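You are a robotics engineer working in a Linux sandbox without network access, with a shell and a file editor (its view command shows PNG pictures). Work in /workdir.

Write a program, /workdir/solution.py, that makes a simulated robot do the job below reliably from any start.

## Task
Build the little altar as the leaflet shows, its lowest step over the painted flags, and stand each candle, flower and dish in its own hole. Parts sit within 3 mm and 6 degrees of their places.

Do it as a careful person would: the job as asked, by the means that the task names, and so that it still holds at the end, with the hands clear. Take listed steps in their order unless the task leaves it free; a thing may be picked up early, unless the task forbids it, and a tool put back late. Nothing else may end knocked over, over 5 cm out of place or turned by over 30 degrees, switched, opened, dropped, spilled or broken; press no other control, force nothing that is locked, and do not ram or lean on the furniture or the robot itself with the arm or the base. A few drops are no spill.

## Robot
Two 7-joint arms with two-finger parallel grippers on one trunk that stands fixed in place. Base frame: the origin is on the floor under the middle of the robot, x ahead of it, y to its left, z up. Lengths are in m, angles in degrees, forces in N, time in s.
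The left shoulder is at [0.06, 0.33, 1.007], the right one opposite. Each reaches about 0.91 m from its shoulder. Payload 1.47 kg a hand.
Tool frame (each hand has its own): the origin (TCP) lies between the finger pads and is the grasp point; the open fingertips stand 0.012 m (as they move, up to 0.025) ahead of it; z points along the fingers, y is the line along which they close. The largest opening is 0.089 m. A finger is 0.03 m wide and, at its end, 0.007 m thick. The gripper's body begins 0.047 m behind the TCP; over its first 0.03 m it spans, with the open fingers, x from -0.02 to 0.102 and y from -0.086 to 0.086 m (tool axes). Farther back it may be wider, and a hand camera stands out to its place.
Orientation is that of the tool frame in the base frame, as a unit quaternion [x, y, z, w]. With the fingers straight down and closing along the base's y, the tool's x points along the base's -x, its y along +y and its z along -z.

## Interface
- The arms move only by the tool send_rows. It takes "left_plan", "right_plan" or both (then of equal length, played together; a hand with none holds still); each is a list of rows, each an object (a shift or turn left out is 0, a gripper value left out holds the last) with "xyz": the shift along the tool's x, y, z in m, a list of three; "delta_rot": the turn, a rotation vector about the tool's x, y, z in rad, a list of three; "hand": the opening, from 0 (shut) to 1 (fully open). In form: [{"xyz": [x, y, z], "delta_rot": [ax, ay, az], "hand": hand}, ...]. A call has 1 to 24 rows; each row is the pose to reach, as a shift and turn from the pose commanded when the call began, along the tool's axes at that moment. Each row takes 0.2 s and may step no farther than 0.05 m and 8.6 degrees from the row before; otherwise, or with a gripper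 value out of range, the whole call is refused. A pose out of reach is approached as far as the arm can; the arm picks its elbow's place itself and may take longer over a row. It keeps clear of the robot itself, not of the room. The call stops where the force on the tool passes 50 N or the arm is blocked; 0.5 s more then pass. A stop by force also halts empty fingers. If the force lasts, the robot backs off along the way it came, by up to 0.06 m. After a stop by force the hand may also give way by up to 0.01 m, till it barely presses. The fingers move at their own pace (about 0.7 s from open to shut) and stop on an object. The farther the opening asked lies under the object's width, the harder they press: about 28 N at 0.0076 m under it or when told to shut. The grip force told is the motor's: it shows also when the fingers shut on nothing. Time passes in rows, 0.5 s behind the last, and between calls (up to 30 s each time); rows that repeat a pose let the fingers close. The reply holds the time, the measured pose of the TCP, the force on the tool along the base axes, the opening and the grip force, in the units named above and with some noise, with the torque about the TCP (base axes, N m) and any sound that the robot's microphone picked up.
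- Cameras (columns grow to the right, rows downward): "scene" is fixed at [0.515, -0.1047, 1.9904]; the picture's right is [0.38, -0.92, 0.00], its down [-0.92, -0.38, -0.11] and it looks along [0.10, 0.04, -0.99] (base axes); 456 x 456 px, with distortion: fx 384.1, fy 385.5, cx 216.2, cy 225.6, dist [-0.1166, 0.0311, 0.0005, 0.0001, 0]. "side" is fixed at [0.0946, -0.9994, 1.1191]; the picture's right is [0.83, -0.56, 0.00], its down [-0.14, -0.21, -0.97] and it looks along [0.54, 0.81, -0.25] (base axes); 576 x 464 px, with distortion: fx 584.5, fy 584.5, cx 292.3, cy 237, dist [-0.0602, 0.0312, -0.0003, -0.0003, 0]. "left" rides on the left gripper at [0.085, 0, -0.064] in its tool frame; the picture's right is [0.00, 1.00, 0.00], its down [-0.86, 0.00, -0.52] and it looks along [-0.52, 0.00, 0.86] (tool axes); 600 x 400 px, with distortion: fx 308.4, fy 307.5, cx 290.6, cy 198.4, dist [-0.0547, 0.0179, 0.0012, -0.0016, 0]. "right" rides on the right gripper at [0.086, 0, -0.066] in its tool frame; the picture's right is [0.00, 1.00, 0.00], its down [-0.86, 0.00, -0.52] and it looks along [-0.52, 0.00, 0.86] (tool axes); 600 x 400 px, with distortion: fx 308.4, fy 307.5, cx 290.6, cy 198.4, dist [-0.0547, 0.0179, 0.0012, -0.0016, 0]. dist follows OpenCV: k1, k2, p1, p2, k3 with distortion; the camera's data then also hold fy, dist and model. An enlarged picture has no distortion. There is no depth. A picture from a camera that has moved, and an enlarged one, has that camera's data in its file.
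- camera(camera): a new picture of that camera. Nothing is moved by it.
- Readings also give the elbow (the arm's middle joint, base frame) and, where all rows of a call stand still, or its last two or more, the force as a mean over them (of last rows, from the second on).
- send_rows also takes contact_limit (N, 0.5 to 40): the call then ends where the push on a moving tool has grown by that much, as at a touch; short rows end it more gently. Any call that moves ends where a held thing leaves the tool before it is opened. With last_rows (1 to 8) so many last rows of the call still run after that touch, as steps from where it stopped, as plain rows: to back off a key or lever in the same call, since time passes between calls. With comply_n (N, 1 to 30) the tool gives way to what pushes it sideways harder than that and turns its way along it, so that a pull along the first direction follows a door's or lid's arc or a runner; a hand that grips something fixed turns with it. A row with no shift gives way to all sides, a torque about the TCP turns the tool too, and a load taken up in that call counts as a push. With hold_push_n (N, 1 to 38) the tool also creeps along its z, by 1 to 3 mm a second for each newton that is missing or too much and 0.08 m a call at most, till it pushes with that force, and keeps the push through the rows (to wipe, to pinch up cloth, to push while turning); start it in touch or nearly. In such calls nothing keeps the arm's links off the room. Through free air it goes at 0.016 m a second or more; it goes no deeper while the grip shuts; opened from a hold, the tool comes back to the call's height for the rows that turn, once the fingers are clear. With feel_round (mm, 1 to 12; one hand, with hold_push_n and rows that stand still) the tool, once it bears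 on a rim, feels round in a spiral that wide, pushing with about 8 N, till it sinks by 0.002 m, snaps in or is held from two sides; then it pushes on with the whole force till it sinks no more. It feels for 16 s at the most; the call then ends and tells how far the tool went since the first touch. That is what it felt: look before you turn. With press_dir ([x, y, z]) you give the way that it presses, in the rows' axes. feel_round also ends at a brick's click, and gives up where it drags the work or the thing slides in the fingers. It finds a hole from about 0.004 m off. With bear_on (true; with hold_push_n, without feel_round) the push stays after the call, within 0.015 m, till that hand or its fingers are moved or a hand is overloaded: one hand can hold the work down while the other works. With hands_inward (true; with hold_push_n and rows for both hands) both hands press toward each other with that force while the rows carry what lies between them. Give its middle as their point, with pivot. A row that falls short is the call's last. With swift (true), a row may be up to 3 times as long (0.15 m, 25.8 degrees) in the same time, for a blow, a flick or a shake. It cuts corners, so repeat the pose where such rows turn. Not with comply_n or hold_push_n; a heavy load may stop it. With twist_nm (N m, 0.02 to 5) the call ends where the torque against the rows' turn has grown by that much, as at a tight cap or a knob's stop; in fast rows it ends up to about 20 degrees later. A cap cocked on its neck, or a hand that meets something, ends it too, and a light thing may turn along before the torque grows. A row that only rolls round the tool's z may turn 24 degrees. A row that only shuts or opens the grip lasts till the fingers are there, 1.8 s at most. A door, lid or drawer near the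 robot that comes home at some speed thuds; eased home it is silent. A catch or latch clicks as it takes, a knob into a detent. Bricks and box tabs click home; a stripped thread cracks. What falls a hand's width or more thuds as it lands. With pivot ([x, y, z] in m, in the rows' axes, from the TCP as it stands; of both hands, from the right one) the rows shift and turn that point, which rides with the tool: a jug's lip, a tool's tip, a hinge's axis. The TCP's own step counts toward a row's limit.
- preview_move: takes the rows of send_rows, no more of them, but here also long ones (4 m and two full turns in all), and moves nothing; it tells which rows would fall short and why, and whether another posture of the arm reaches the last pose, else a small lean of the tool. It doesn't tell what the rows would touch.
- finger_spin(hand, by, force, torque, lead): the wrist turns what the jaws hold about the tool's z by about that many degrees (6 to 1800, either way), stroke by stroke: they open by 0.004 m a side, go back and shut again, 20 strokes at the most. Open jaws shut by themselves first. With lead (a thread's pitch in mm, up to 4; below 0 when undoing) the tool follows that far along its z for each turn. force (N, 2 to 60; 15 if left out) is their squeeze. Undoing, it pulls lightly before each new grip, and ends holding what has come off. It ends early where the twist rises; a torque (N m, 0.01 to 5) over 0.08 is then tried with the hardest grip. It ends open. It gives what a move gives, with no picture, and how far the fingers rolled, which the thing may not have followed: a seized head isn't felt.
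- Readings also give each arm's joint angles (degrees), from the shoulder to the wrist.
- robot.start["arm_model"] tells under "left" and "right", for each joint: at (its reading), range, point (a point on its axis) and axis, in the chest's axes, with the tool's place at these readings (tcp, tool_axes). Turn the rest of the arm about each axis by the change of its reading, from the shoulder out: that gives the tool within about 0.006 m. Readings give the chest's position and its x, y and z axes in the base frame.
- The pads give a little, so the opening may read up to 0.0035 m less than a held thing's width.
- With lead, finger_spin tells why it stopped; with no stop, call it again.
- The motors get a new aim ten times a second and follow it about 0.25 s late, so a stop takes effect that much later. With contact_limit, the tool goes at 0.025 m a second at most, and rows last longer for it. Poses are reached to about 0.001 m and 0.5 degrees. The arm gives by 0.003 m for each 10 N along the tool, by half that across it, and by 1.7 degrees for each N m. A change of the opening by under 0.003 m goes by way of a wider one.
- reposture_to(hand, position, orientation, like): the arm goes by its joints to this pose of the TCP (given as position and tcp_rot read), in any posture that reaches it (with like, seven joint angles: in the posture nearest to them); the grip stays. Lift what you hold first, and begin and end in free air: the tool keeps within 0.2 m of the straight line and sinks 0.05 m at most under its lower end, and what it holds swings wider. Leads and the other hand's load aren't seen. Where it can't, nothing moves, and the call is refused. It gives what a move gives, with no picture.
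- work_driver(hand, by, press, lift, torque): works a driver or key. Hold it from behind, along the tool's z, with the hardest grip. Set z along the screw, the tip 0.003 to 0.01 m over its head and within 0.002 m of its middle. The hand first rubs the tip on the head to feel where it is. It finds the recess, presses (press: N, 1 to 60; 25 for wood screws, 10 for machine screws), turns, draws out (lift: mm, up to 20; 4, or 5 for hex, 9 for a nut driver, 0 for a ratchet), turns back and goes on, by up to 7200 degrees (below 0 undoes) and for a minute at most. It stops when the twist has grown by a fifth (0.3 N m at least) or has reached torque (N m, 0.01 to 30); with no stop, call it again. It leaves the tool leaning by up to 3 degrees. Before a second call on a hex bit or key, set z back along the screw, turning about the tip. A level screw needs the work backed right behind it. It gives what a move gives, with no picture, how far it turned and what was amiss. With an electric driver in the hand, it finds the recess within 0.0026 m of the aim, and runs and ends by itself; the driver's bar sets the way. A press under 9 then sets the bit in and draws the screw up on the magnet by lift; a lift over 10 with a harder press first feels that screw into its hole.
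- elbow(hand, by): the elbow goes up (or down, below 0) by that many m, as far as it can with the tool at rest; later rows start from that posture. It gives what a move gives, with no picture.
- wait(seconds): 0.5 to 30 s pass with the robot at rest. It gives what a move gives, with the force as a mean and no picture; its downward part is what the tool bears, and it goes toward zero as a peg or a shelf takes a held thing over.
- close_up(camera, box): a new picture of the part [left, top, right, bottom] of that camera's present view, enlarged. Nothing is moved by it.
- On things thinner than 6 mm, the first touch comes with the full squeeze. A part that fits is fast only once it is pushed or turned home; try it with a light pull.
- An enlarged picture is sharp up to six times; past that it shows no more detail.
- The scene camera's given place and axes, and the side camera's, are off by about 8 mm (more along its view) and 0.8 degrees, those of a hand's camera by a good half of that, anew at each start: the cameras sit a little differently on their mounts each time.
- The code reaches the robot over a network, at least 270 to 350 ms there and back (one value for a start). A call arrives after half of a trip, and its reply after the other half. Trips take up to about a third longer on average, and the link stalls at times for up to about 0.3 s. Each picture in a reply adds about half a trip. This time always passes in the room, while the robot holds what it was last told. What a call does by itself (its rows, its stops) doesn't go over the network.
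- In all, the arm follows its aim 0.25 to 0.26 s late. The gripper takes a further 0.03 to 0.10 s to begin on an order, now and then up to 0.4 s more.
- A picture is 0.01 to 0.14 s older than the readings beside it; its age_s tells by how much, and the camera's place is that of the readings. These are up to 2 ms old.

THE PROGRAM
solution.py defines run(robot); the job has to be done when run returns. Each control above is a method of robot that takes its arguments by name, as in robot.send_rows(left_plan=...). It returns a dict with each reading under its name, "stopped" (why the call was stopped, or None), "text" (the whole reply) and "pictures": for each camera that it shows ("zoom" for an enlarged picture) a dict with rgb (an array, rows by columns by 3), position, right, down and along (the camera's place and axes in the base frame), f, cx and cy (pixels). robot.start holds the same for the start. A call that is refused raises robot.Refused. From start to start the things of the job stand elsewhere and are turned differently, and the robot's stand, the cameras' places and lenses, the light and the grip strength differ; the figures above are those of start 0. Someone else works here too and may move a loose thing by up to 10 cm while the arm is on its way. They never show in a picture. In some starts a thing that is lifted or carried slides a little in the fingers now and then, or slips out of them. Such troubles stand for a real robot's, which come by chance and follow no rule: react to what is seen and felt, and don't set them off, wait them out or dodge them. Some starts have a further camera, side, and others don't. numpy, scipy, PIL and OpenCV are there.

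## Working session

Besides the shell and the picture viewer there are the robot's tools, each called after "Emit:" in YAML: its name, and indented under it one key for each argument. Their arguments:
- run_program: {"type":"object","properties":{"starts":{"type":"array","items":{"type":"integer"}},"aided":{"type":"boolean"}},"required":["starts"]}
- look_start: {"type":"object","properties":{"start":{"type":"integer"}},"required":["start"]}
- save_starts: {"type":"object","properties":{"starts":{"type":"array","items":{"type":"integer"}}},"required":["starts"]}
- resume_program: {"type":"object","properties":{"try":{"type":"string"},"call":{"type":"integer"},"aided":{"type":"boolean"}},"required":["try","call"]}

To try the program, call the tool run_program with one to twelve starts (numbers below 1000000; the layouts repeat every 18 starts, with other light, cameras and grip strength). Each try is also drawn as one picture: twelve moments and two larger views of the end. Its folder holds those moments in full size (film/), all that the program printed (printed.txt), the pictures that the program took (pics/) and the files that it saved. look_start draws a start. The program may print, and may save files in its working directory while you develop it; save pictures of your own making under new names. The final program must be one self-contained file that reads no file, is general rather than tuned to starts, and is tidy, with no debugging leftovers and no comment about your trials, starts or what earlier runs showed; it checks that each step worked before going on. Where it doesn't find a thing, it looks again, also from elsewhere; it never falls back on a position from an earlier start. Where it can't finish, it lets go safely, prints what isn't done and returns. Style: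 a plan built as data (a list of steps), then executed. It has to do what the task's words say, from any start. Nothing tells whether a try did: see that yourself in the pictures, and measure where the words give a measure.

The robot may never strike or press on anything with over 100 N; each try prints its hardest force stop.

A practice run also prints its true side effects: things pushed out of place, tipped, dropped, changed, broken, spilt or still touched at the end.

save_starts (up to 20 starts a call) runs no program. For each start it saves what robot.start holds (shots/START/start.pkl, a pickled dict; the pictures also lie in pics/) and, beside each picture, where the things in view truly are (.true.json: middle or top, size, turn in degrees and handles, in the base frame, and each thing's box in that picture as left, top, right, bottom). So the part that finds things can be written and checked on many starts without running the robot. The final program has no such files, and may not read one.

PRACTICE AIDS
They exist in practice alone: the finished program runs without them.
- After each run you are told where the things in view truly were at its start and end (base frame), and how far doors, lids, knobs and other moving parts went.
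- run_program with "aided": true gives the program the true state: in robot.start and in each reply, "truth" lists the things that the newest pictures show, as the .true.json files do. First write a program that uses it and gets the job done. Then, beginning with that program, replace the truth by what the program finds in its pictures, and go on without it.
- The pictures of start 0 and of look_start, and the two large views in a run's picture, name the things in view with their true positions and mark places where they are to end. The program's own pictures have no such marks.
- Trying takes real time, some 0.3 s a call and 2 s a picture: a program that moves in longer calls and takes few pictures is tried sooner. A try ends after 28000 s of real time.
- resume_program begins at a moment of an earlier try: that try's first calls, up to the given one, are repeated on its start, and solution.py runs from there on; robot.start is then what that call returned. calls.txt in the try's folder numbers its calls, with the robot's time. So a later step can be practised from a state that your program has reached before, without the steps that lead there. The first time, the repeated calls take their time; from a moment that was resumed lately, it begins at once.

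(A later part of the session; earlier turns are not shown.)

```bash
cd /workdir; cat src/a_geom.py src/b_shapes.py src/c_fit.py
```

```text
"""Builds the little altar of the leaflet with both arms.

Every part has a small solid model. Parts are found by their colour and outline and then measured by
fitting the model's edges to the pictures; the same fit finds how the cameras really sit. The job
itself is the list PLAN at the end of this file.
"""
import copy
import itertools
from dataclasses import dataclass, field, replace

import cv2
import numpy as np
from scipy.spatial import ConvexHull, cKDTree
from scipy.spatial.transform import Rotation

MM = 0.001
DEG = np.pi / 180
UP = np.array([0.0, 0.0, 1.0])
HANDS = ("left", "right")


# ---------------------------------------------------------------- poses

def pose(rotation=None, position=(0, 0, 0)):
    T = np.eye(4)
    if rotation is not None:
        T[:3, :3] = rotation
    T[:3, 3] = position
    return T


def inverse(T):
    return pose(T[:3, :3].T, -T[:3, :3].T @ T[:3, 3])


def apply(T, points):
    return np.asarray(points) @ T[:3, :3].T + T[:3, 3]


def shifted(T, by):
    return pose(T[:3, :3], T[:3, 3] + by)


def turn(vector):
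    return cv2.Rodrigues(np.asarray(vector, float))[0]


def turn_vector(rotation):
    return Rotation.from_matrix(rotation).as_rotvec()


def about(axis, degrees):
    return turn(np.eye(3)["xyz".index(axis)] * degrees * DEG)


def unit(v):
    return v / np.maximum(np.linalg.norm(v, axis=-1, keepdims=True), 1e-12)


def difference(A, B):
    """The shift and the turn, in base axes, that take pose B to pose A."""
    return np.r_[A[:3, 3] - B[:3, 3], turn_vector(A[:3, :3] @ B[:3, :3].T)]


def moved(T, step):
    return pose(turn(step[3:]) @ T[:3, :3], T[:3, 3] + step[:3])


def heading(T):
    return np.arctan2(T[1, 0] - T[0, 1], T[0, 0] + T[1, 1]) / DEG


def tilt(T):
    return np.arccos(np.clip(T[2, 2], -1, 1)) / DEG


# ---------------------------------------------------------------- solid models (sizes in mm)

def box(x, y, z, bevel=(0, 0)):
    """Corners of a box over three ranges; bevel chamfers its bottom and top."""
    levels = [(z[0], bevel[0]), (z[0] + bevel[0], 0), (z[1] - bevel[1], 0), (z[1], bevel[1])]
    return np.array([(a, b, h) for h, cut in levels
                     for a in (x[0] + cut, x[1] - cut) for b in (y[0] + cut, y[1] - cut)], float)


def circle(radius, y=0.0, count=24):
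    angle = np.arange(count) * 2 * np.pi / count
    return np.c_[radius * np.cos(angle), y + radius * np.sin(angle)]


def rectangle(half_x, half_y, y=0.0):
    return np.array([(half_x, y - half_y), (half_x, y + half_y), (-half_x, y + half_y), (-half_x, y - half_y)])


def lathe(*profile):
    """Corners of a round body given as (radius, height) pairs."""
    return np.vstack([np.c_[circle(r), np.full(24, z)] for r, z in profile])


def along(a, b, spacing):
    count = max(1, round(np.linalg.norm(b - a) / spacing))
    return a + (np.arange(count)[:, None] + 0.5) / count * (b - a)


def triangle(a, b, c):
    count = int(max(np.linalg.norm(b - a), np.linalg.norm(c - a)) / (5 * MM)) + 1
    u, v = (np.mgrid[:count, :count].reshape(2, -1, 1) + 1 / 3) / count
    return (a + u * (b - a) + v * (c - a))[(u + v)[:, 0] < 1]


def thinned(points, spacing):
    return points[np.unique((points / spacing).round(), axis=0, return_index=True)[1]]


class Solid:
    """A union of convex pieces that rays can hit."""

    def __init__(self, pieces):
        self.hulls = [ConvexHull(np.unique(p, axis=0) * MM) for p in pieces]
        self.planes = [np.unique(h.equations.round(7), axis=0) for h in self.hulls]
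        self.corners = np.vstack([h.points for h in self.hulls])
        self.middle = (self.corners.min(0) + self.corners.max(0)) / 2
        self.radius = np.linalg.norm(self.corners - self.middle, axis=1).max()

    def distance(self, points):
        """A lower bound of each point's distance from the solid; below 0 inside it."""
        return np.min([(points @ p[:, :3].T + p[:, 3]).max(1) for p in self.planes], axis=0)

    def first_hit(self, origin, directions):
        """How far each ray goes before it enters the solid."""
        hit = np.full(len(directions), np.inf)
        to_middle = self.middle - origin
        near = np.flatnonzero(to_middle @ to_middle - (directions @ to_middle) ** 2 < self.radius ** 2)
        for planes in self.planes if len(near) else ():
            rate = directions[near] @ planes[:, :3].T
            reach = -(planes[:, :3] @ origin + planes[:, 3]) / np.where(np.abs(rate) < 1e-9, 1e-9, rate)
            enter = np.where(rate <= -1e-9, reach, 0).max(1)
            leave = np.where(rate > -1e-9, reach, np.inf).min(1)
            hit[near] = np.minimum(hit[near], np.where(enter < leave, enter, np.inf))
        return hit


class Shape(Solid):
    """A solid with sample points along its edges, each with its direction and its two faces' normals.

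    The first plain pieces don't have the part's colour; lumpy is the number of a piece whose real form
    follows the model only roughly.
    """

    def __init__(self, pieces, holes=(), spacing=3.0, plain=0, lumpy=None):
        super().__init__(pieces)
        samples = []
        for number, hull in enumerate(self.hulls):
            for i, j in {(min(i, j), max(i, j)) for i, row in enumerate(hull.neighbors) for j in row}:
                a, b = hull.points[np.intersect1d(hull.simplices[i], hull.simplices[j])]
                first, second = hull.equations[[i, j], :3]
                if first @ second < 0.9995:
                    samples.append(self.sample(a, b, first, second, spacing, number))
        edges = np.vstack(samples)
        point, first, second = edges[:, :3], edges[:, 6:9], edges[:, 9:12]
        free = [self.distance(point + 0.4 * MM * a - 0.2 * MM * b) > 0 for a, b in ((first, second), (second, first))]
        samples = [edges[free[0] & free[1]]]
        for loop, face in itertools.product(holes, (1, -1)):
            height = (self.corners[:, 2] * face).max() * face
            loop = np.c_[loop * MM, np.full(len(loop), height)]
            for a, b in zip(loop, np.roll(loop, -1, axis=0)):
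                samples.append(self.sample(a, b, face * UP, np.cross(UP, unit(b - a)), spacing, -1))
        edges = np.vstack(samples)
        self.points, self.tangents, self.first, self.second = np.split(edges[:, :12], 4, axis=1)
        self.lengths, piece = edges[:, 12], edges[:, 13].astype(int)
        self.rim, self.lumpy = piece < 0, piece == lumpy
        self.painted = self.rim | (piece >= plain)
        self.sharp = (self.first * self.second).sum(1) < 0.5
        self.cloud = thinned(self.points, 4 * MM)
        faces = np.vstack([triangle(*hull.points[corners]) for hull in self.hulls for corners in hull.simplices])
        self.skin = np.vstack([self.cloud, thinned(faces, 7 * MM)])

    @staticmethod
    def sample(a, b, first, second, spacing, piece):
        points = along(a, b, spacing * MM)
        rest = np.r_[unit(b - a), first, second, np.linalg.norm(b - a) / len(points), piece]
        return np.c_[points, np.tile(rest, (len(points), 1))]


def step_shape(holes):
    slots = [rectangle(11.3, 4.3, y) for y in (-100, 100)]
    return Shape([box((-28, 28), (-135, 135), (0, 8))], slots + holes, 4.0)


def side_shape():
    pieces = [box((-70, 70), (-4, 4), (-18, 0), (1.5, 0))]
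    for x, z in ((-60, 30), (0, 60), (60, 90)):
        pieces.append(box((x - 30, 90), (-4, 4), (z - 30, z)))
        pieces.append(box((x - 11, x + 11), (-4, 4), (z, z + 8), (0, 1.5)))
    return Shape(pieces)


def arch_shape():
    angle = np.linspace(0, np.pi, 21)
    centre = np.c_[118 * np.cos(angle), 15 + 56 * np.sin(angle)]
    normal = unit(np.c_[56 * np.cos(angle), 118 * np.sin(angle)])
    cuts = [[(x, *(c + s * n)) for x in (-4, 4) for s in (-7.7, 7.5)] for c, n in zip(centre, normal)]
    blocks = [box((-9, 9), (y - 9, y + 9), (0, 15)) for y in (-118, 118)]
    return Shape(blocks + [np.array(a + b) for a, b in zip(cuts, cuts[1:])], spacing=4.0)


def dish_shape(*lid):
    pieces = [lathe((8.5, -6), (9.5, -5), (9.5, 0)), lathe((12.5, 0), (19.5, 6), (21.6, 13), (22, 20))]
    return Shape(pieces + ([lathe(*lid)] if lid else []))


PEG = lathe((2.5, -12), (4, -10.5), (4, 0))

# A part's origin is where it rests on its support; x runs from the altar's front to its back.
SHAPES = {
    "base": Shape([box((-105, 105), (-145, 145), (0, 22))], [rectangle(70.3, 4.3, y) for y in (-100, 100)], 4.0),
    "side": side_shape(),
    "purple step": step_shape([circle(9.8, y, 16) for y in (-68, 0, 68)]),
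    "orange step": step_shape([circle(4.3, y, 12) for y in (-72, -24, 24, 72)]),
    "pink step": step_shape([circle(4.3, y, 12) for y in (-118, -60, 60, 118)] + [rectangle(4.3, 6.3)]),
    "marigold": Shape([PEG, lathe((8.5, 0), (11, 6), (11, 16), (8, 22)),
                       lathe((9, 22), (14, 27), (15, 33), (13, 39), (6, 44))],
                      spacing=2.0, plain=2, lumpy=2),
    "cross": Shape([box((-4, 4), (-6, 6), (-12, 0), (1.5, 0)), box((-10, 10), (-14, 14), (0, 10)),
                    box((-4, 4), (-6, 6), (10, 98)), box((-4, 4), (-27, 27), (64, 76))], spacing=2.0),
    "post": Shape([PEG, lathe((8, 0), (8, 70)), lathe((4, 70), (4, 80.5), (2.5, 82))], spacing=2.0),
    "arch": arch_shape(),
    "candle": Shape([PEG, lathe((8.5, 0), (9.5, 2.8)), lathe((7, 3.25), (7, 45.8))], spacing=2.0, plain=2),
    "bowl": dish_shape(),
    "pot": dish_shape((19, 20), (19, 24), (13, 27)),
}


def fingertip(opening):
    """How far the fingertips stand ahead of the TCP at an opening, both in mm."""
    return np.sqrt(55 ** 2 - (opening / 2 - 7.5) ** 2) - 29


def gripper_boxes(opening):
    """The gripper as boxes (lower and upper corner) in its tool frame, in m."""
    y, tip = opening / MM / 2, fingertip(opening / MM)
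    link = 54 + 0.75 * y
    finger = [((-15, y, tip - 41), (15, y + 7, tip)),
              ((-9, y, tip - 56), (9, y + 13.5, tip - 8)),
              ((-16, y + 6, tip - 62), (16, y + 25, tip - 38)),
              ((-16, min(y + 16, 45), tip - 92), (16, link, tip - 54))]
    mirrored = [((a[0], -b[1], a[2]), (b[0], -a[1], b[2])) for a, b in finger]
    body = [((-25, -51, -90), (25, 51, -47)), ((-50, -51, -260), (46, 51, -77)), ((0, -14, -100), (102, 14, -55))]
    return np.array(finger + mirrored + body, float) * MM


def gripper_solid(opening):
    """The gripper, a little enlarged, as a thing that hides others."""
    return Solid([box(*zip(a - 1.5, b + 1.5)) for a, b in gripper_boxes(opening)[:-1] / MM])


# ---------------------------------------------------------------- measuring in pictures

@dataclass(eq=False)
class Part:
    colour: str
    kind: str
    pose: np.ndarray = None
    sunk: bool = True          # its peg or tongue is hidden in a hole
    shaded: bool = False       # it is held, and its colour dimmed by the hand
    support: float = 0.0       # how well the pictures bore out its last fit, 0 to 1

    def __str__(self):
        return self.kind if self.colour in self.kind else f"{self.colour} {self.kind}"

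    @property
    def shape(self):
        return SHAPES[self.kind]

    @property
    def fallen(self):
        return tilt(self.pose) > 30

    @property
    def middle(self):
        return apply(self.pose, self.shape.middle)

    @property
    def cloud(self):
        return apply(self.pose, self.shape.cloud)

    @property
    def skin(self):
        return apply(self.pose, self.shape.skin)


@dataclass(eq=False)
class Camera:
    """What is learnt about one camera: how it really sits, and the colour in which it shows the table."""
    doubt: np.ndarray = field(default_factory=lambda: np.r_[[8 * MM] * 3, [0.8 * DEG] * 3])
    mount: np.ndarray = field(default_factory=pose)
    table_colour: np.ndarray = None


class View:
    """One undistorted picture, with the grippers that may hide things in it."""

    def __init__(self, picture, camera, blockers=()):
        self.rgb = np.asarray(picture["rgb"], np.float32)
        self.size = np.array(self.rgb.shape[1::-1])
        self.f = picture["f"]
        self.centre = np.array([picture["cx"], picture["cy"]])
        axes = np.array([picture["right"], picture["down"], picture["along"]]).T
        self.given = pose(Rotation.from_matrix(axes).as_matrix(), picture["position"])
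        self.camera, self.blockers = camera, list(blockers)
        self.maps = {}

    @property
    def pose(self):
        return self.given @ self.camera.mount

    def project(self, points):
        local = apply(inverse(self.pose), points)
        depth = np.maximum(local[..., 2], 1e-3)
        return local[..., :2] / depth[..., None] * self.f + self.centre, depth

    def slacken(self, shift, degrees):
        """Lets this view alone shift a little in a fit, so that only what it shows side by side counts."""
        self.given = self.pose
        self.camera = Camera(np.r_[[shift * MM] * 3, [degrees * DEG] * 3], table_colour=self.camera.table_colour)
        return self.camera

    def at_height(self, pixels, z):
        T = self.pose
        rays = np.c_[(pixels - self.centre) / self.f, np.ones(len(pixels))] @ T[:3, :3].T
        return T[:3, 3] + rays * ((z - T[2, 3]) / np.minimum(rays[:, 2], -1e-3))[:, None]

    def contains(self, pixels, border=4):
        return ((pixels > border) & (pixels < self.size - 1 - border)).all(-1)

    def hidden(self, points, parts, grippers=True):
        eye = self.pose[:3, 3]
        rays, length = unit(points - eye), np.linalg.norm(points - eye, axis=1)
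        hit = np.full(len(points), np.inf)
        for solid, T in self.blockers * grippers + [(p.shape, p.pose) for p in parts]:
            hit = np.minimum(hit, solid.first_hit(apply(inverse(T), eye), rays @ T[:3, :3]))
        return hit < length - 1.5 * MM


def sample(image, pixels):
    """An image's values at an array of pixel places."""
    grid = pixels.reshape(len(pixels), -1, 2).astype(np.float32)
    values = cv2.remap(image, grid, None, cv2.INTER_LINEAR, borderMode=cv2.BORDER_REPLICATE)
    return values.reshape(pixels.shape[:-1] + image.shape[2:])


class Contour:
    """The edge points of a part that a view should show, with their normals pointing off the part."""

    def __init__(self, view, part, others=(), whole=False):
        shape, T = part.shape, part.pose
        sight = unit(apply(inverse(T), view.pose[:3, 3]) - shape.points)
        first, second = (shape.first * sight).sum(1), (shape.second * sight).sum(1)
        outline = np.where(shape.rim, first > 0.2, first * second < 0)
        crease = shape.sharp & ~shape.rim & (first > 0.15) & (second > 0.15)
        pick = np.flatnonzero((outline | crease) & ((shape.points[:, 2] > -1e-4) | (not part.sunk)))
        across = np.cross(shape.tangents[pick], sight[pick])
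        length = shape.lengths[pick] * np.linalg.norm(across, axis=1)
        outward = shape.second[pick] + ~shape.rim[pick, None] * shape.first[pick]
        across = unit(across * np.sign((across * outward).sum(1))[:, None]) @ T[:3, :3].T
        points = apply(T, shape.points[pick])
        pixels, depth = view.project(points)
        seen = (view.contains(pixels) | whole) & (depth > 0.02)
        seen[seen] = ~view.hidden(points[seen] + 0.4 * MM * across[seen], [part, *others], not whole)
        self.view, self.part, pick = view, part, pick[seen]
        self.local, self.outline, self.painted = shape.points[pick], outline[pick], shape.painted[pick]
        self.unsure = 0.5 * (part.shaded | ~self.painted)
        self.length, self.pixels, self.scale = length[seen], pixels[seen], view.f / depth[seen]
        self.slack = np.where(shape.lumpy[pick], 2.5 * MM, 0)
        tangent = unit(view.project(points[seen] + 1e-4 * shape.tangents[pick] @ T[:3, :3].T)[0] - self.pixels)
        self.normals = tangent[:, ::-1] * [1, -1]
        off = view.project(points[seen] + 1e-4 * across[seen])[0] - self.pixels
        self.normals *= np.sign((self.normals * off).sum(1))[:, None]

    def scan(self, reach):
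        """Lists the picture's edges across each point: how far off they lie (px) and how much they count."""
        count = int(np.clip((reach + self.slack.max()) * np.median(self.scale), 3, 70)) + 3
        steps = np.arange(-count, count + 1.0)
        line = self.pixels[:, None] + steps[:, None] * self.normals[:, None]
        side = self.normals[:, None, ::-1] * [1, -1]
        colours = np.mean([sample(self.view.rgb, line + k * side) for k in (-1.5, 0, 1.5)], axis=0)
        slope = np.linalg.norm(colours[:, 2:] - colours[:, :-2], axis=2)
        before, peak, after = slope[:, :-2], slope[:, 1:-1], slope[:, 2:]
        fine = 0.5 * (before - after) / np.minimum(before - 2 * peak + after, -1e-3)
        contrast = peak / (np.linalg.norm(colours[:, 2:-2], axis=2) + 30)
        strength = np.where((peak >= before) & (peak > after), contrast ** 2 / (contrast ** 2 + 0.1 ** 2), 0)
        like = likeness(colours, self.part.colour, self.view.camera) * self.painted[:, None]
        inside, outside = np.maximum(like[:, :-4], self.unsure[:, None]), like[:, 4:]
        strength *= np.where(self.outline[:, None], (0.15 + 0.85 * inside) * (1 - 0.72 * outside), 0.4 * inside + 0.05)
        self.offsets = steps[2:-2] + np.clip(fine, -0.5, 0.5)
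        self.strength = strength * self.view.contains(line[:, 2:-2], 1)

    def offset(self):
        """How far each point has moved along its normal since the scan, in px."""
        return ((self.view.project(apply(self.part.pose, self.local))[0] - self.pixels) * self.normals).sum(1)

    def match(self, width):
        """The gap (px) from each point to its likeliest edge within about width (m), and its weight."""
        gaps = self.offsets - self.offset()[:, None]
        score = self.strength * np.exp(-0.5 * (gaps / np.maximum((width + self.slack) * self.scale, 0.8)[:, None]) ** 2)
        best = np.arange(len(score)), score.argmax(1)
        return gaps[best], score[best]

    def pin(self, part):
        """Keeps just the edges that match now, as what this view says about that part."""
        gap, score = self.match(0.5 * MM)
        self.offsets, self.strength, self.part = (gap + self.offset())[:, None], score[:, None], part

    def pull(self):
        """The points in the base frame, and how their offsets change as they move there."""
        T, points = self.view.pose, apply(self.part.pose, self.local)
        lean = -((self.pixels - self.view.centre) / self.view.f * self.normals).sum(1)
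        return points, np.c_[self.normals, lean] @ T[:3, :3].T * self.scale[:, None]


def doubt(shift, degrees, axes=None):
    """The covariance of a pose from its spreads in mm and degrees, along the given axes."""
    spread = np.diag(np.r_[np.broadcast_to(shift, 3) * MM, np.broadcast_to(degrees, 3) * DEG] ** 2)
    axes = np.kron(np.eye(2), np.eye(3) if axes is None else axes)
    return axes @ spread @ axes.T


class Body:
    """Parts that move as one in a fit, and how far they may be from where they are thought to be.

    Riders move along, but their edges aren't used.
    """

    def __init__(self, parts, covariance, riders=()):
        self.parts, self.covariance = list(parts), covariance
        self.riders = [part for part in riders if part not in self.parts]
        self.prior, self.weight = self.pose.copy(), np.linalg.inv(covariance)

    @property
    def pose(self):
        return self.parts[0].pose

    def move(self, step):
        rotation, origin = turn(step[3:]), self.pose[:3, 3]
        change = pose(rotation, origin + step[:3] - rotation @ origin)
        for part in self.parts + self.riders:
            part.pose = change @ part.pose


def contours(views, parts, scene, reach):
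    found = [Contour(view, part, [p for p in scene if p is not part]) for view in views for part in parts
             if view.contains(view.project(part.cloud)[0]).any()]
    found = [c for c in found if len(c.pixels) > 3]
    for contour in found:
        contour.scan(reach)
    return found


def solve(found, bodies, cameras, widths):
    """Moves the bodies, and the cameras' mounts, till the contours lie on the edges that they scanned."""
    size = 6 * (len(bodies) + len(cameras))
    slot = {part: i for i, body in enumerate(bodies) for part in body.parts}
    slot.update({camera: len(bodies) + i for i, camera in enumerate(cameras)})
    spans = np.arange(size).reshape(-1, 6)
    for width in widths:
        normal, right = np.zeros((size, size)), np.zeros(size)
        for body, span in zip(bodies, spans):
            normal[np.ix_(span, span)], right[span] = body.weight, body.weight @ difference(body.prior, body.pose)
        for camera in cameras:
            span = spans[slot[camera]]
            normal[span, span], right[span] = camera.doubt ** -2, difference(pose(), camera.mount) / camera.doubt ** 2
        for c in found:
            gap, score = c.match(width)
            points, pull = c.pull()
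            rows = np.c_[pull, np.cross(points - bodies[slot[c.part]].pose[:3, 3], pull)]
            span = spans[slot[c.part]]
            if c.view.camera in cameras:
                eye, axes = c.view.pose[:3, 3], c.view.given[:3, :3]
                rows = np.c_[rows, -pull @ axes, -np.cross(points - eye, pull) @ axes]
                span = np.r_[span, spans[slot[c.view.camera]]]
            noise = (0.5 * min(width, 2 * MM) + c.slack) * c.scale
            weight = score * c.length / (6 * MM) / (0.3 ** 2 + noise ** 2)
            normal[np.ix_(span, span)] += (rows.T * weight) @ rows
            right[span] += (rows.T * weight) @ gap
        covariance = np.linalg.inv(normal)
        step = covariance @ right
        for body, span in zip(bodies, spans):
            body.move(step[span])
            body.covariance = covariance[np.ix_(span, span)]
        for camera in cameras:
            camera.mount = moved(camera.mount, step[spans[slot[camera]]])


def fit(views, bodies, scene, reach, cameras=()):
    """Lays the bodies' edges on those in the views, from at most about reach away."""
    parts = [part for body in bodies for part in body.parts]
    for widths in (np.geomspace(reach / 2, 0.6 * MM, 7), np.geomspace(1.0 * MM, 0.3 * MM, 5)):
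        found = contours(views, parts, scene, 2.5 * widths[0])
        solve(found, bodies, cameras, widths)
    for part in parts:
        part.support = support([c for c in found if c.part is part])
    return found


def support(found, width=0.5 * MM):
    """The share of the outline in view that lies on fitting edges."""
    shown = sum((c.length * c.outline * np.minimum(c.match(width)[1] / 0.4, 1)).sum() for c in found)
    return shown / (sum((c.length * c.outline).sum() for c in found) + 10 * MM)


def evidence(found):
    """The length (mm) of model edge that lies on fitting edges, less that which doesn't."""
    total = 0.0
    for c in found:
        hit = np.minimum(c.match(0.5 * MM)[1] / 0.4, 1)
        total += c.length @ np.where(c.outline, hit - np.where(c.painted, 0.55, 0.3), 0.5 * hit - 0.15)
    return total / MM
```

```bash
cd /workdir; cat src/d_find.py src/e_arms.py
```

```text
# ---------------------------------------------------------------- finding parts

# A colour is a line, from shade to glare, through (log red/green, log blue/green, log brightness), all
# taken relative to the table's colour; before the line stand its tolerances in hue and in brightness.
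COLOURS = {
    "purple": (0.10, 0.6, [(0.2, 0.75, -0.6), (0.2, 1.02, 0.1), (-0.08, 0.5, 0.55)]),
    "pink": (0.10, 0.6, [(0.9, 0.55, -0.4), (0.8, 0.8, 0.35), (0.08, 0.38, 0.9)]),
    "orange": (0.08, 0.35, [(0.55, -1.2, -0.4), (0.43, -0.7, 0.1), (0.33, -0.25, 0.4), (0.03, 0.13, 0.9)]),
    "green": (0.12, 0.6, [(-1.0, -0.42, -0.4), (-0.55, -0.25, -0.4), (-0.7, -0.15, 0), (-0.38, 0.17, 0.6)]),
    "blue": (0.12, 0.6, [(-0.35, 0.55, -0.7), (-0.57, 0.82, 0), (-0.35, 0.6, 0.5)]),
    "yellow": (0.09, 0.5, [(0.42, -1.15, -0.4), (0.26, -0.8, 0.25)]),
    "red": (0.09, 0.4, [(0.7, -0.3, -0.6), (0.5, -0.1, 0), (0.25, 0.05, 0.4)]),
    "white": (0.05, 0.25, [(-0.21, 0.22, 1.0), (-0.16, 0.18, 0.55), (-0.08, 0.08, 0.2)]),
    "cream": (0.06, 0.25, [(-0.21, 0.16, 1.0), (-0.1, -0.15, 0.65), (0.05, -0.5, 0)]),
    "wood": (0.05, 0.2, [(-0.16, 0.09, 0.85), (-0.14, 0.03, 0.55), (-0.08, -0.04, 0.25)]),
    "brown": (0.045, 0.25, [(-0.04, 0.16, 0), (0.04, 0.09, -0.25)]),
    "table": (0.04, 0.2, [(0, 0, 0.2), (0.02, -0.03, -0.4)]),
}


def likeness(colours, name, camera):
    """How well each pixel's colour fits the named one, 0 to 1."""
    hue, light, line = COLOURS[name]
    logs = np.log(colours / camera.table_colour + 0.03)
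    scale = np.array([hue, hue, light], np.float32)
    x = np.stack([logs[..., 0] - logs[..., 1], logs[..., 2] - logs[..., 1], logs.mean(-1)], -1) / scale
    line = np.array(line, np.float32) / scale
    square = np.inf
    for a, b in zip(line, line[1:]):
        share = np.clip((x - a) @ (b - a) / ((b - a) @ (b - a)), 0, 1)
        square = np.minimum(square, ((x - a - share[..., None] * (b - a)) ** 2).sum(-1))
    return np.exp(-0.5 * square).astype(np.float32)


def colour_map(view, name):
    if name not in view.maps:
        view.maps[name] = likeness(cv2.GaussianBlur(view.rgb, (0, 0), 0.7), name, view.camera)
    return view.maps[name]


def direction_map(view, blur):
    """The picture's edges as (cos, sin) of twice their normal's angle, widened by blur px."""
    if blur not in view.maps:
        logs = np.log(cv2.GaussianBlur(view.rgb, (0, 0), 0.7) + 20)
        gx, gy = (cv2.Sobel(logs, cv2.CV_32F, *order) / 8 for order in ((1, 0), (0, 1)))
        tensor = np.dstack([(gx * gx - gy * gy).sum(2), (2 * gx * gy).sum(2), (gx * gx + gy * gy).sum(2)])
        tensor = cv2.GaussianBlur(tensor, (0, 0), blur)
        view.maps[blur] = tensor[..., :2] / (tensor[..., 2:] + 0.004 / blur)
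    return view.maps[blur]


def unclaimed(view, parts):
    """The pixels in which neither a gripper nor one of these parts is expected."""
    mask = np.ones(view.rgb.shape[:2], np.uint8)
    for solid, T in view.blockers + [(p.shape, p.pose) for p in parts]:
        for hull in solid.hulls:
            pixels, depth = view.project(apply(T, hull.points))
            if depth.min() > 0.01:
                cv2.fillConvexPoly(mask, cv2.convexHull(pixels.clip(-9999, 9999).round().astype(np.int32)), 0)
    return mask > 0


def grain(part):
    """How closely a part's possible places must be tried."""
    return np.clip(part.shape.radius / 40, 1.5 * MM, 4 * MM)


def outline_scores(view, part, shifts, others=None):
    """How well a part's outline fits the view after each of some small shifts. others may hide it."""
    contour = Contour(view, part, others or (), whole=others is None)
    pick = np.flatnonzero(contour.outline)
    if len(pick) < 8:
        return np.zeros(len(shifts))
    length = contour.length[pick].cumsum()
    pick = pick[np.searchsorted(length, (np.arange(48) + 0.5) / 48 * length[-1])]
    normal, apart = contour.normals[pick], np.maximum(2.5 * MM * contour.scale[pick, None], 2)
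    at = view.project(apply(part.pose, contour.local[pick]) + shifts[:, None])[0]
    twice = np.c_[normal[:, 0] ** 2 - normal[:, 1] ** 2, 2 * normal[:, 0] * normal[:, 1]]
    blur = int(np.clip(round(0.8 * grain(part) * np.median(contour.scale)), 1, 8))
    edge = np.maximum((sample(direction_map(view, blur), at) * twice).sum(2), 0)
    inside, outside = (sample(colour_map(view, part.colour), at + k * apart * normal) * contour.painted[pick]
                       for k in (-1, 1))
    inside = np.maximum(inside, contour.unsure[pick])
    return (edge * (0.25 + 0.75 * inside) * (1 - 0.5 * outside) * view.contains(at)).mean(1)


def grid(first, second, reach, spacing):
    """Shifts in the plane of two directions."""
    steps = np.arange(-round(reach / spacing), round(reach / spacing) + 1) * spacing
    return (steps[:, None, None] * first + steps[:, None] * second).reshape(-1, 3)


def lock_on(views, part, poses, shifts, others=None):
    """Of some poses, each with each shift, the one at which the views together show the part best."""
    scored = []
    for T in poses:
        score = sum(outline_scores(view, replace(part, pose=T), shifts, others) for view in views)
        scored.append((score.max(), shifted(T, shifts[score.argmax()])))
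    return max(scored, key=lambda entry: entry[0])[1]


def guesses(view, part, rests, known, near, radius, count):
    """The likeliest poses of a part in one view. rests: its possible poses, but for their x and y."""
    height = apply(rests[0], ANCHORS[part.kind])[2]
    scale = view.f / view.project(view.at_height(view.size[None] / 2, height))[1][0]
    stride = max(1, round(grain(part) * scale))
    coloured = (colour_map(view, part.colour) > 0.45) & unclaimed(view, known)
    seeds = view.at_height(np.argwhere(coloured[::stride, ::stride])[:, ::-1] * stride, height)
    reach = np.min([np.linalg.norm((seeds - shoulder(hand))[:, :2], axis=1) for hand in HANDS], axis=0)
    seeds = seeds[(np.linalg.norm(seeds[:, :2] - near[:2], axis=1) < radius) & (reach < 0.87)]
    tiles, found = (seeds[:, :2] // 0.08) @ [1, 1000], []
    for tile, rest in itertools.product(np.unique(tiles), rests):
        places = (seeds[tiles == tile] - apply(rest, ANCHORS[part.kind])) * [1, 1, 0]
        score = outline_scores(view, replace(part, pose=shifted(rest, places.mean(0))), places - places.mean(0))
        for _ in range(3):
            best = score.argmax()
            found.append((score[best], shifted(rest, places[best])))
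            score = np.where(np.linalg.norm(places - places[best], axis=1) < 0.02, 0, score)
    chosen = []
    for score, T in sorted(found, key=lambda guess: -guess[0]):
        if score > 0.12 and len(chosen) < count and not any(alike(part, T, other, 8 * MM) for other in chosen):
            chosen.append(T)
    return chosen


def alike(part, A, B, within):
    """Whether a part fills the same room at both poses."""
    points = apply(inverse(B) @ A, part.shape.cloud[::7])
    return part.shape.distance(points).max() < within


# A point of each part whose pixel has the part's colour from any side.
ANCHORS = {kind: np.array(point) * MM for kind, point in {
    "base": (0, 0, 22), "side": (30, 0, 35), "purple step": (0, 34, 8), "orange step": (0, 0, 8),
    "pink step": (0, 30, 8), "marigold": (0, 0, 33), "cross": (0, 0, 70), "post": (0, 0, 60),
    "arch": (0, 0, 71), "candle": (0, 0, 38), "bowl": (0, 0, 20), "pot": (0, 0, 22)}.items()}


def commonest(colours):
    """The colour that most of these pixels share."""
    logs = np.log(colours + 2)
    x = np.c_[logs[:, 0] - logs[:, 1], logs[:, 2] - logs[:, 1], logs.mean(1) / 8] / 0.035
    tried = x[::max(1, len(x) // 150)]
    best = tried[np.argmax([(np.abs(x - t).max(1) < 1).sum() for t in tried])]
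    return np.median(colours[np.abs(x - best).max(1) < 1.3], axis=0)


def resting(kind, level, lean=np.eye(3), sunk=False):
    """A part's poses, all the way round, when it leans like that and rests on a surface at that height."""
    shape = SHAPES[kind]
    height = level - (0 if sunk else (shape.corners @ lean[2]).min())
    upright = lean[2, 2] > 0.99 or lean[2, 2] < -0.99
    if upright and kind in ROUND:
        return [pose(lean, (0, 0, height))]
    span = 180 if upright and kind != "side" else 360
    count = int(span * DEG * shape.radius / (9 * MM))
    return [pose(about("z", yaw) @ lean, (0, 0, height)) for yaw in np.linspace(-span / 2, span / 2, count, False)]


ROUND = ("marigold", "post", "candle", "bowl", "pot")


def search(part, views, rests, known, spread, near, radius, scouts=3, count=4):
    """Copies of a part, fitted wherever the views seem to show one; the best comes first."""
    tried, found = [], []
    shifts = grid(*np.eye(3)[:2], 0.25 * part.shape.radius, grain(part))
    for view in views[:scouts]:
        for T in guesses(view, part, rests, known, near, radius, count):
            T = lock_on(views, part, [T], shifts, known)
            if not any(alike(part, T, other, 3 * MM) for other in tried):
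                trial = replace(part, pose=T)
                fit(views, [Body([trial], spread)], known, max(6 * MM, 0.07 * part.shape.radius))
                tried += [T, trial.pose]
                if not any(overlap(trial, other) for other in known):
                    found.append(trial)
    best = []
    for trial in sorted(found, key=lambda p: -p.support):
        if not any(overlap(trial, other) for other in best):
            best.append(trial)
    return best


def overlap(a, b):
    """Whether two parts reach deep into each other."""
    if np.linalg.norm(a.middle - b.middle) > a.shape.radius + b.shape.radius:
        return False
    depth = b.shape.distance(apply(inverse(b.pose) @ a.pose, a.shape.cloud[a.shape.cloud[:, 2] >= 0]))
    return (depth < -2.5 * MM).mean() > 0.03 or (a.kind == b.kind and (depth < 3 * MM).mean() > 0.3)


def calibrate(views, landmarks, spread):
    """Finds how the views' cameras sit: matches each landmark in each view alone, then all together."""
    pinned = []
    for view, part in itertools.product(views, landmarks):
        if view.contains(view.project(part.cloud)[0]).mean() < 0.3:
            continue
        trial = replace(part, pose=lock_on([view], part, [part.pose], grid(*np.eye(3)[:2], 45 * MM, 3 * MM)))
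        found = fit([view], [Body([trial], spread(part) + doubt(5, 0.5))], [p for p in landmarks if p is not part], 12 * MM)
        if trial.support > 0.55:
            found[0].pin(part)
            pinned += found
    cameras = list({view.camera for view in views})
    solve(pinned, [Body([part], spread(part)) for part in landmarks], cameras, np.geomspace(60 * MM, 0.5 * MM, 12))
    return pinned


# ---------------------------------------------------------------- the arms

SIGN = {"left": 1, "right": -1}
OTHER = {"left": "right", "right": "left"}
FULL_OPENING = 0.089
UPPER_ARM, FOREARM, WRIST_OFFSET, WRIST_TO_TOOL = 0.2977, 0.3512, 0.076, 0.2468
DOWN = np.diag([1.0, -1.0, -1.0])      # fingers down, the hand's camera on the far side


class Trouble(Exception):
    """Something didn't go as expected; the step may be tried again."""


def shoulder(hand):
    return np.array([0.06, 0.33 * SIGN[hand], 1.007])


def tool_axes(yaw, lean):
    """The tool's axes with its camera toward yaw and its fingers leaning that way by lean."""
    return about("z", yaw) @ about("y", -lean) @ DOWN


def wrap(degrees):
    return (degrees + 180) % 360 - 180


class Posture:
    """The arm's elbow-up posture for a tool pose: joint angles, elbow, wrist and the reach to spare."""

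    def __init__(self, hand, T):
        z, root = T[:3, 2], shoulder(hand)
        flange = T[:3, 3] - WRIST_TO_TOOL * z
        forearm = flange - root
        for _ in range(4):
            out = unit(forearm - (forearm @ z) * z)
            self.wrist = flange - WRIST_OFFSET * out
            line = self.wrist - root
            ahead, span = unit(line * [1, 1, 0]), np.linalg.norm(line)
            cosine = (UPPER_ARM ** 2 + span ** 2 - FOREARM ** 2) / (2 * UPPER_ARM * span)
            rise = np.arcsin(line[2] / span) + np.arccos(np.clip(cosine, -1, 1))
            self.elbow = root + UPPER_ARM * (np.cos(rise) * ahead + np.sin(rise) * UP)
            slope = np.arcsin(unit(self.wrist - self.elbow)[2]) - 12.75 * DEG
            forearm = np.cos(slope) * ahead + np.sin(slope) * UP
        self.spare = UPPER_ARM + FOREARM - span
        left, hinge, mirror = np.cross(UP, ahead), unit(np.cross(forearm, z)), -SIGN[hand]
        self.joints = np.array([
            mirror * np.arctan2(ahead[1], ahead[0]), 79.84 * DEG - rise, 0, 10.16 * DEG + rise - slope,
            mirror * np.arctan2(np.cross(left, hinge) @ forearm, left @ hinge), np.arccos(forearm @ z),
            mirror * np.arctan2(np.cross(out, T[:3, 0]) @ z, out @ T[:3, 0])]) / DEG

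    @property
    def strain(self):
        """How awkward the posture is; infinite where the arm shouldn't go."""
        twist, bend, roll = np.abs(self.joints[4:])
        if self.spare < 6 * MM or twist > 80 or not 12 < bend < 150 or roll > 160:
            return np.inf
        return max(0, 3 - self.spare / (10 * MM)) + (max(0, 35 - bend) / 12) ** 2 + (twist / 50) ** 2 + (roll / 140) ** 2


def within_reach(hand, T):
    """The pose, leant outward if the arm can't reach it otherwise."""
    axis = unit(np.cross(T[:3, 3] - shoulder(hand), UP))
    for _ in range(4):
        short = 4 * MM - Posture(hand, T).spare
        if short <= 0:
            break
        T = moved(T, np.r_[0, 0, 0, axis * min(short / WRIST_TO_TOOL, 5 * DEG)])
    return T


def arm_balls(hand, T):
    """Balls (middle, radius) that cover the hand, the wrist and the forearm."""
    posture = Posture(hand, T)
    local = np.array([(0, 32, 0, 32), (0, -32, 0, 32), (0, 42, -60, 48), (0, -42, -60, 48), (80, 0, -72, 30),
                      (0, 0, -125, 58), (0, 0, -190, 60), (0, 0, -255, 62)]) * MM
    links = [np.r_[posture.wrist + share * (posture.elbow - posture.wrist), 0.065] for share in (0, 0.25, 0.5)]
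    return np.vstack([np.c_[apply(T, local[:, :3]), local[:, 3]], links])


def arms_apart(a, b):
    return (np.linalg.norm(a[:, None, :3] - b[:, :3], axis=2) - a[:, 3:] - b[:, 3]).min()


def between(hand, A, B, shift, degrees):
    """Poses from A to B in steps of at most that size; the wrist rolls the way that its joint allows."""
    ends = []
    for T in (A, B):
        axis = np.cross(-UP, T[:3, 2])
        lean = unit(axis) * np.arctan2(np.linalg.norm(axis), -T[2, 2])
        line = Posture(hand, T).wrist - shoulder(hand)
        bearing = np.arctan2(line[1], line[0]) / DEG
        yaw = bearing + wrap(heading(turn(-lean) @ T[:3, :3] @ DOWN) - bearing)
        ends.append(np.r_[T[:3, 3], lean, yaw])
    change = ends[1] - ends[0]
    angle = np.hypot(np.linalg.norm(change[3:6]) / DEG, change[6])
    count = max(1, int(np.ceil(max(np.linalg.norm(change[:3]) / shift, angle / degrees))))
    states = ends[0] + np.arange(1, count + 1)[:, None] / count * change
    return [pose(turn(s[3:6]) @ about("z", s[6]) @ DOWN, s[:3]) for s in states]


class Arms:
    """The robot's controls, in base-frame poses."""

    def __init__(self, robot):
        self.robot, self.state = robot, dict(robot.start)
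        self.aims = {hand: self.tool(hand) for hand in HANDS}      # where each arm has been told to be

    def call(self, control, **arguments):
        try:
            reply = getattr(self.robot, control)(**arguments)
        except self.robot.Refused as refusal:
            raise Trouble(f"{control} was refused: {refusal}") from refusal
        self.state.update(reply)
        return reply

    def tool(self, hand):
        return pose(Rotation.from_quat(self.state[hand + "_tcp_rot"]).as_matrix(), self.state[hand + "_position"])

    def opening(self, hand):
        return self.state[hand + "_grip_width"]

    def play(self, hand, poses, opening=None, **options):
        """Sends the poses as rows and tells why the robot stopped, if it did."""
        for first in range(0, len(poses), 24):
            rows = []
            for T in poses[first:first + 24]:
                step = inverse(self.aims[hand]) @ T
                rows.append({"xyz": step[:3, 3].tolist(), "delta_rot": turn_vector(step[:3, :3]).tolist()})
                if opening is not None:
                    rows[-1]["hand"] = float(np.clip(opening / FULL_OPENING, 0, 1))
            reply = self.call("send_rows", **{hand + "_plan": rows}, **options)
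            if reply["stopped"] or "out of reach" in reply["text"] or "hold_push_n" in options:
                self.aims[hand] = self.tool(hand)
                return reply["stopped"] or ("out of reach" if "out of reach" in reply["text"] else None)
            self.aims[hand] = T
        error = difference(self.tool(hand), T)
        self.aims[hand] = moved(T, error * (0.25 if np.linalg.norm(error[:2]) < 1.8 * MM else 0.8))
        return None

    def move(self, hand, way, shift=0.04, degrees=7.0, opening=None, **options):
        """Moves through the poses of way in rows of at most that size, and comes to rest."""
        poses, rows = [self.aims[hand]], []
        for T in way:
            poses += between(hand, poses[-1], T, shift, degrees)
        poses = poses[:1] + [within_reach(hand, T) for T in poses[1:]]
        for A, B in zip(poses, poses[1:]):
            rows += between(hand, A, B, 0.048, 8.0)
        return self.play(hand, rows + rows[-1:] * 2, opening, **options)

    def grip(self, hand, opening):
        self.play(hand, [self.aims[hand]] * 2, opening)
        return self.opening(hand)

    def reposture(self, hand, T):
        reply = self.call("reposture_to", hand=hand, position=T[:3, 3].tolist(), like=Posture(hand, T).joints.tolist(),
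                          orientation=Rotation.from_matrix(T[:3, :3]).as_quat().tolist())
        self.aims[hand] = self.tool(hand) if reply["stopped"] else T

    def twisted(self, hand):
        """Whether the arm has drifted far from its elbow-up posture."""
        drift = np.abs(self.state[hand + "_joint angles"] - Posture(hand, self.tool(hand)).joints)
        return drift[2] > 50 or drift[4] > 70
```

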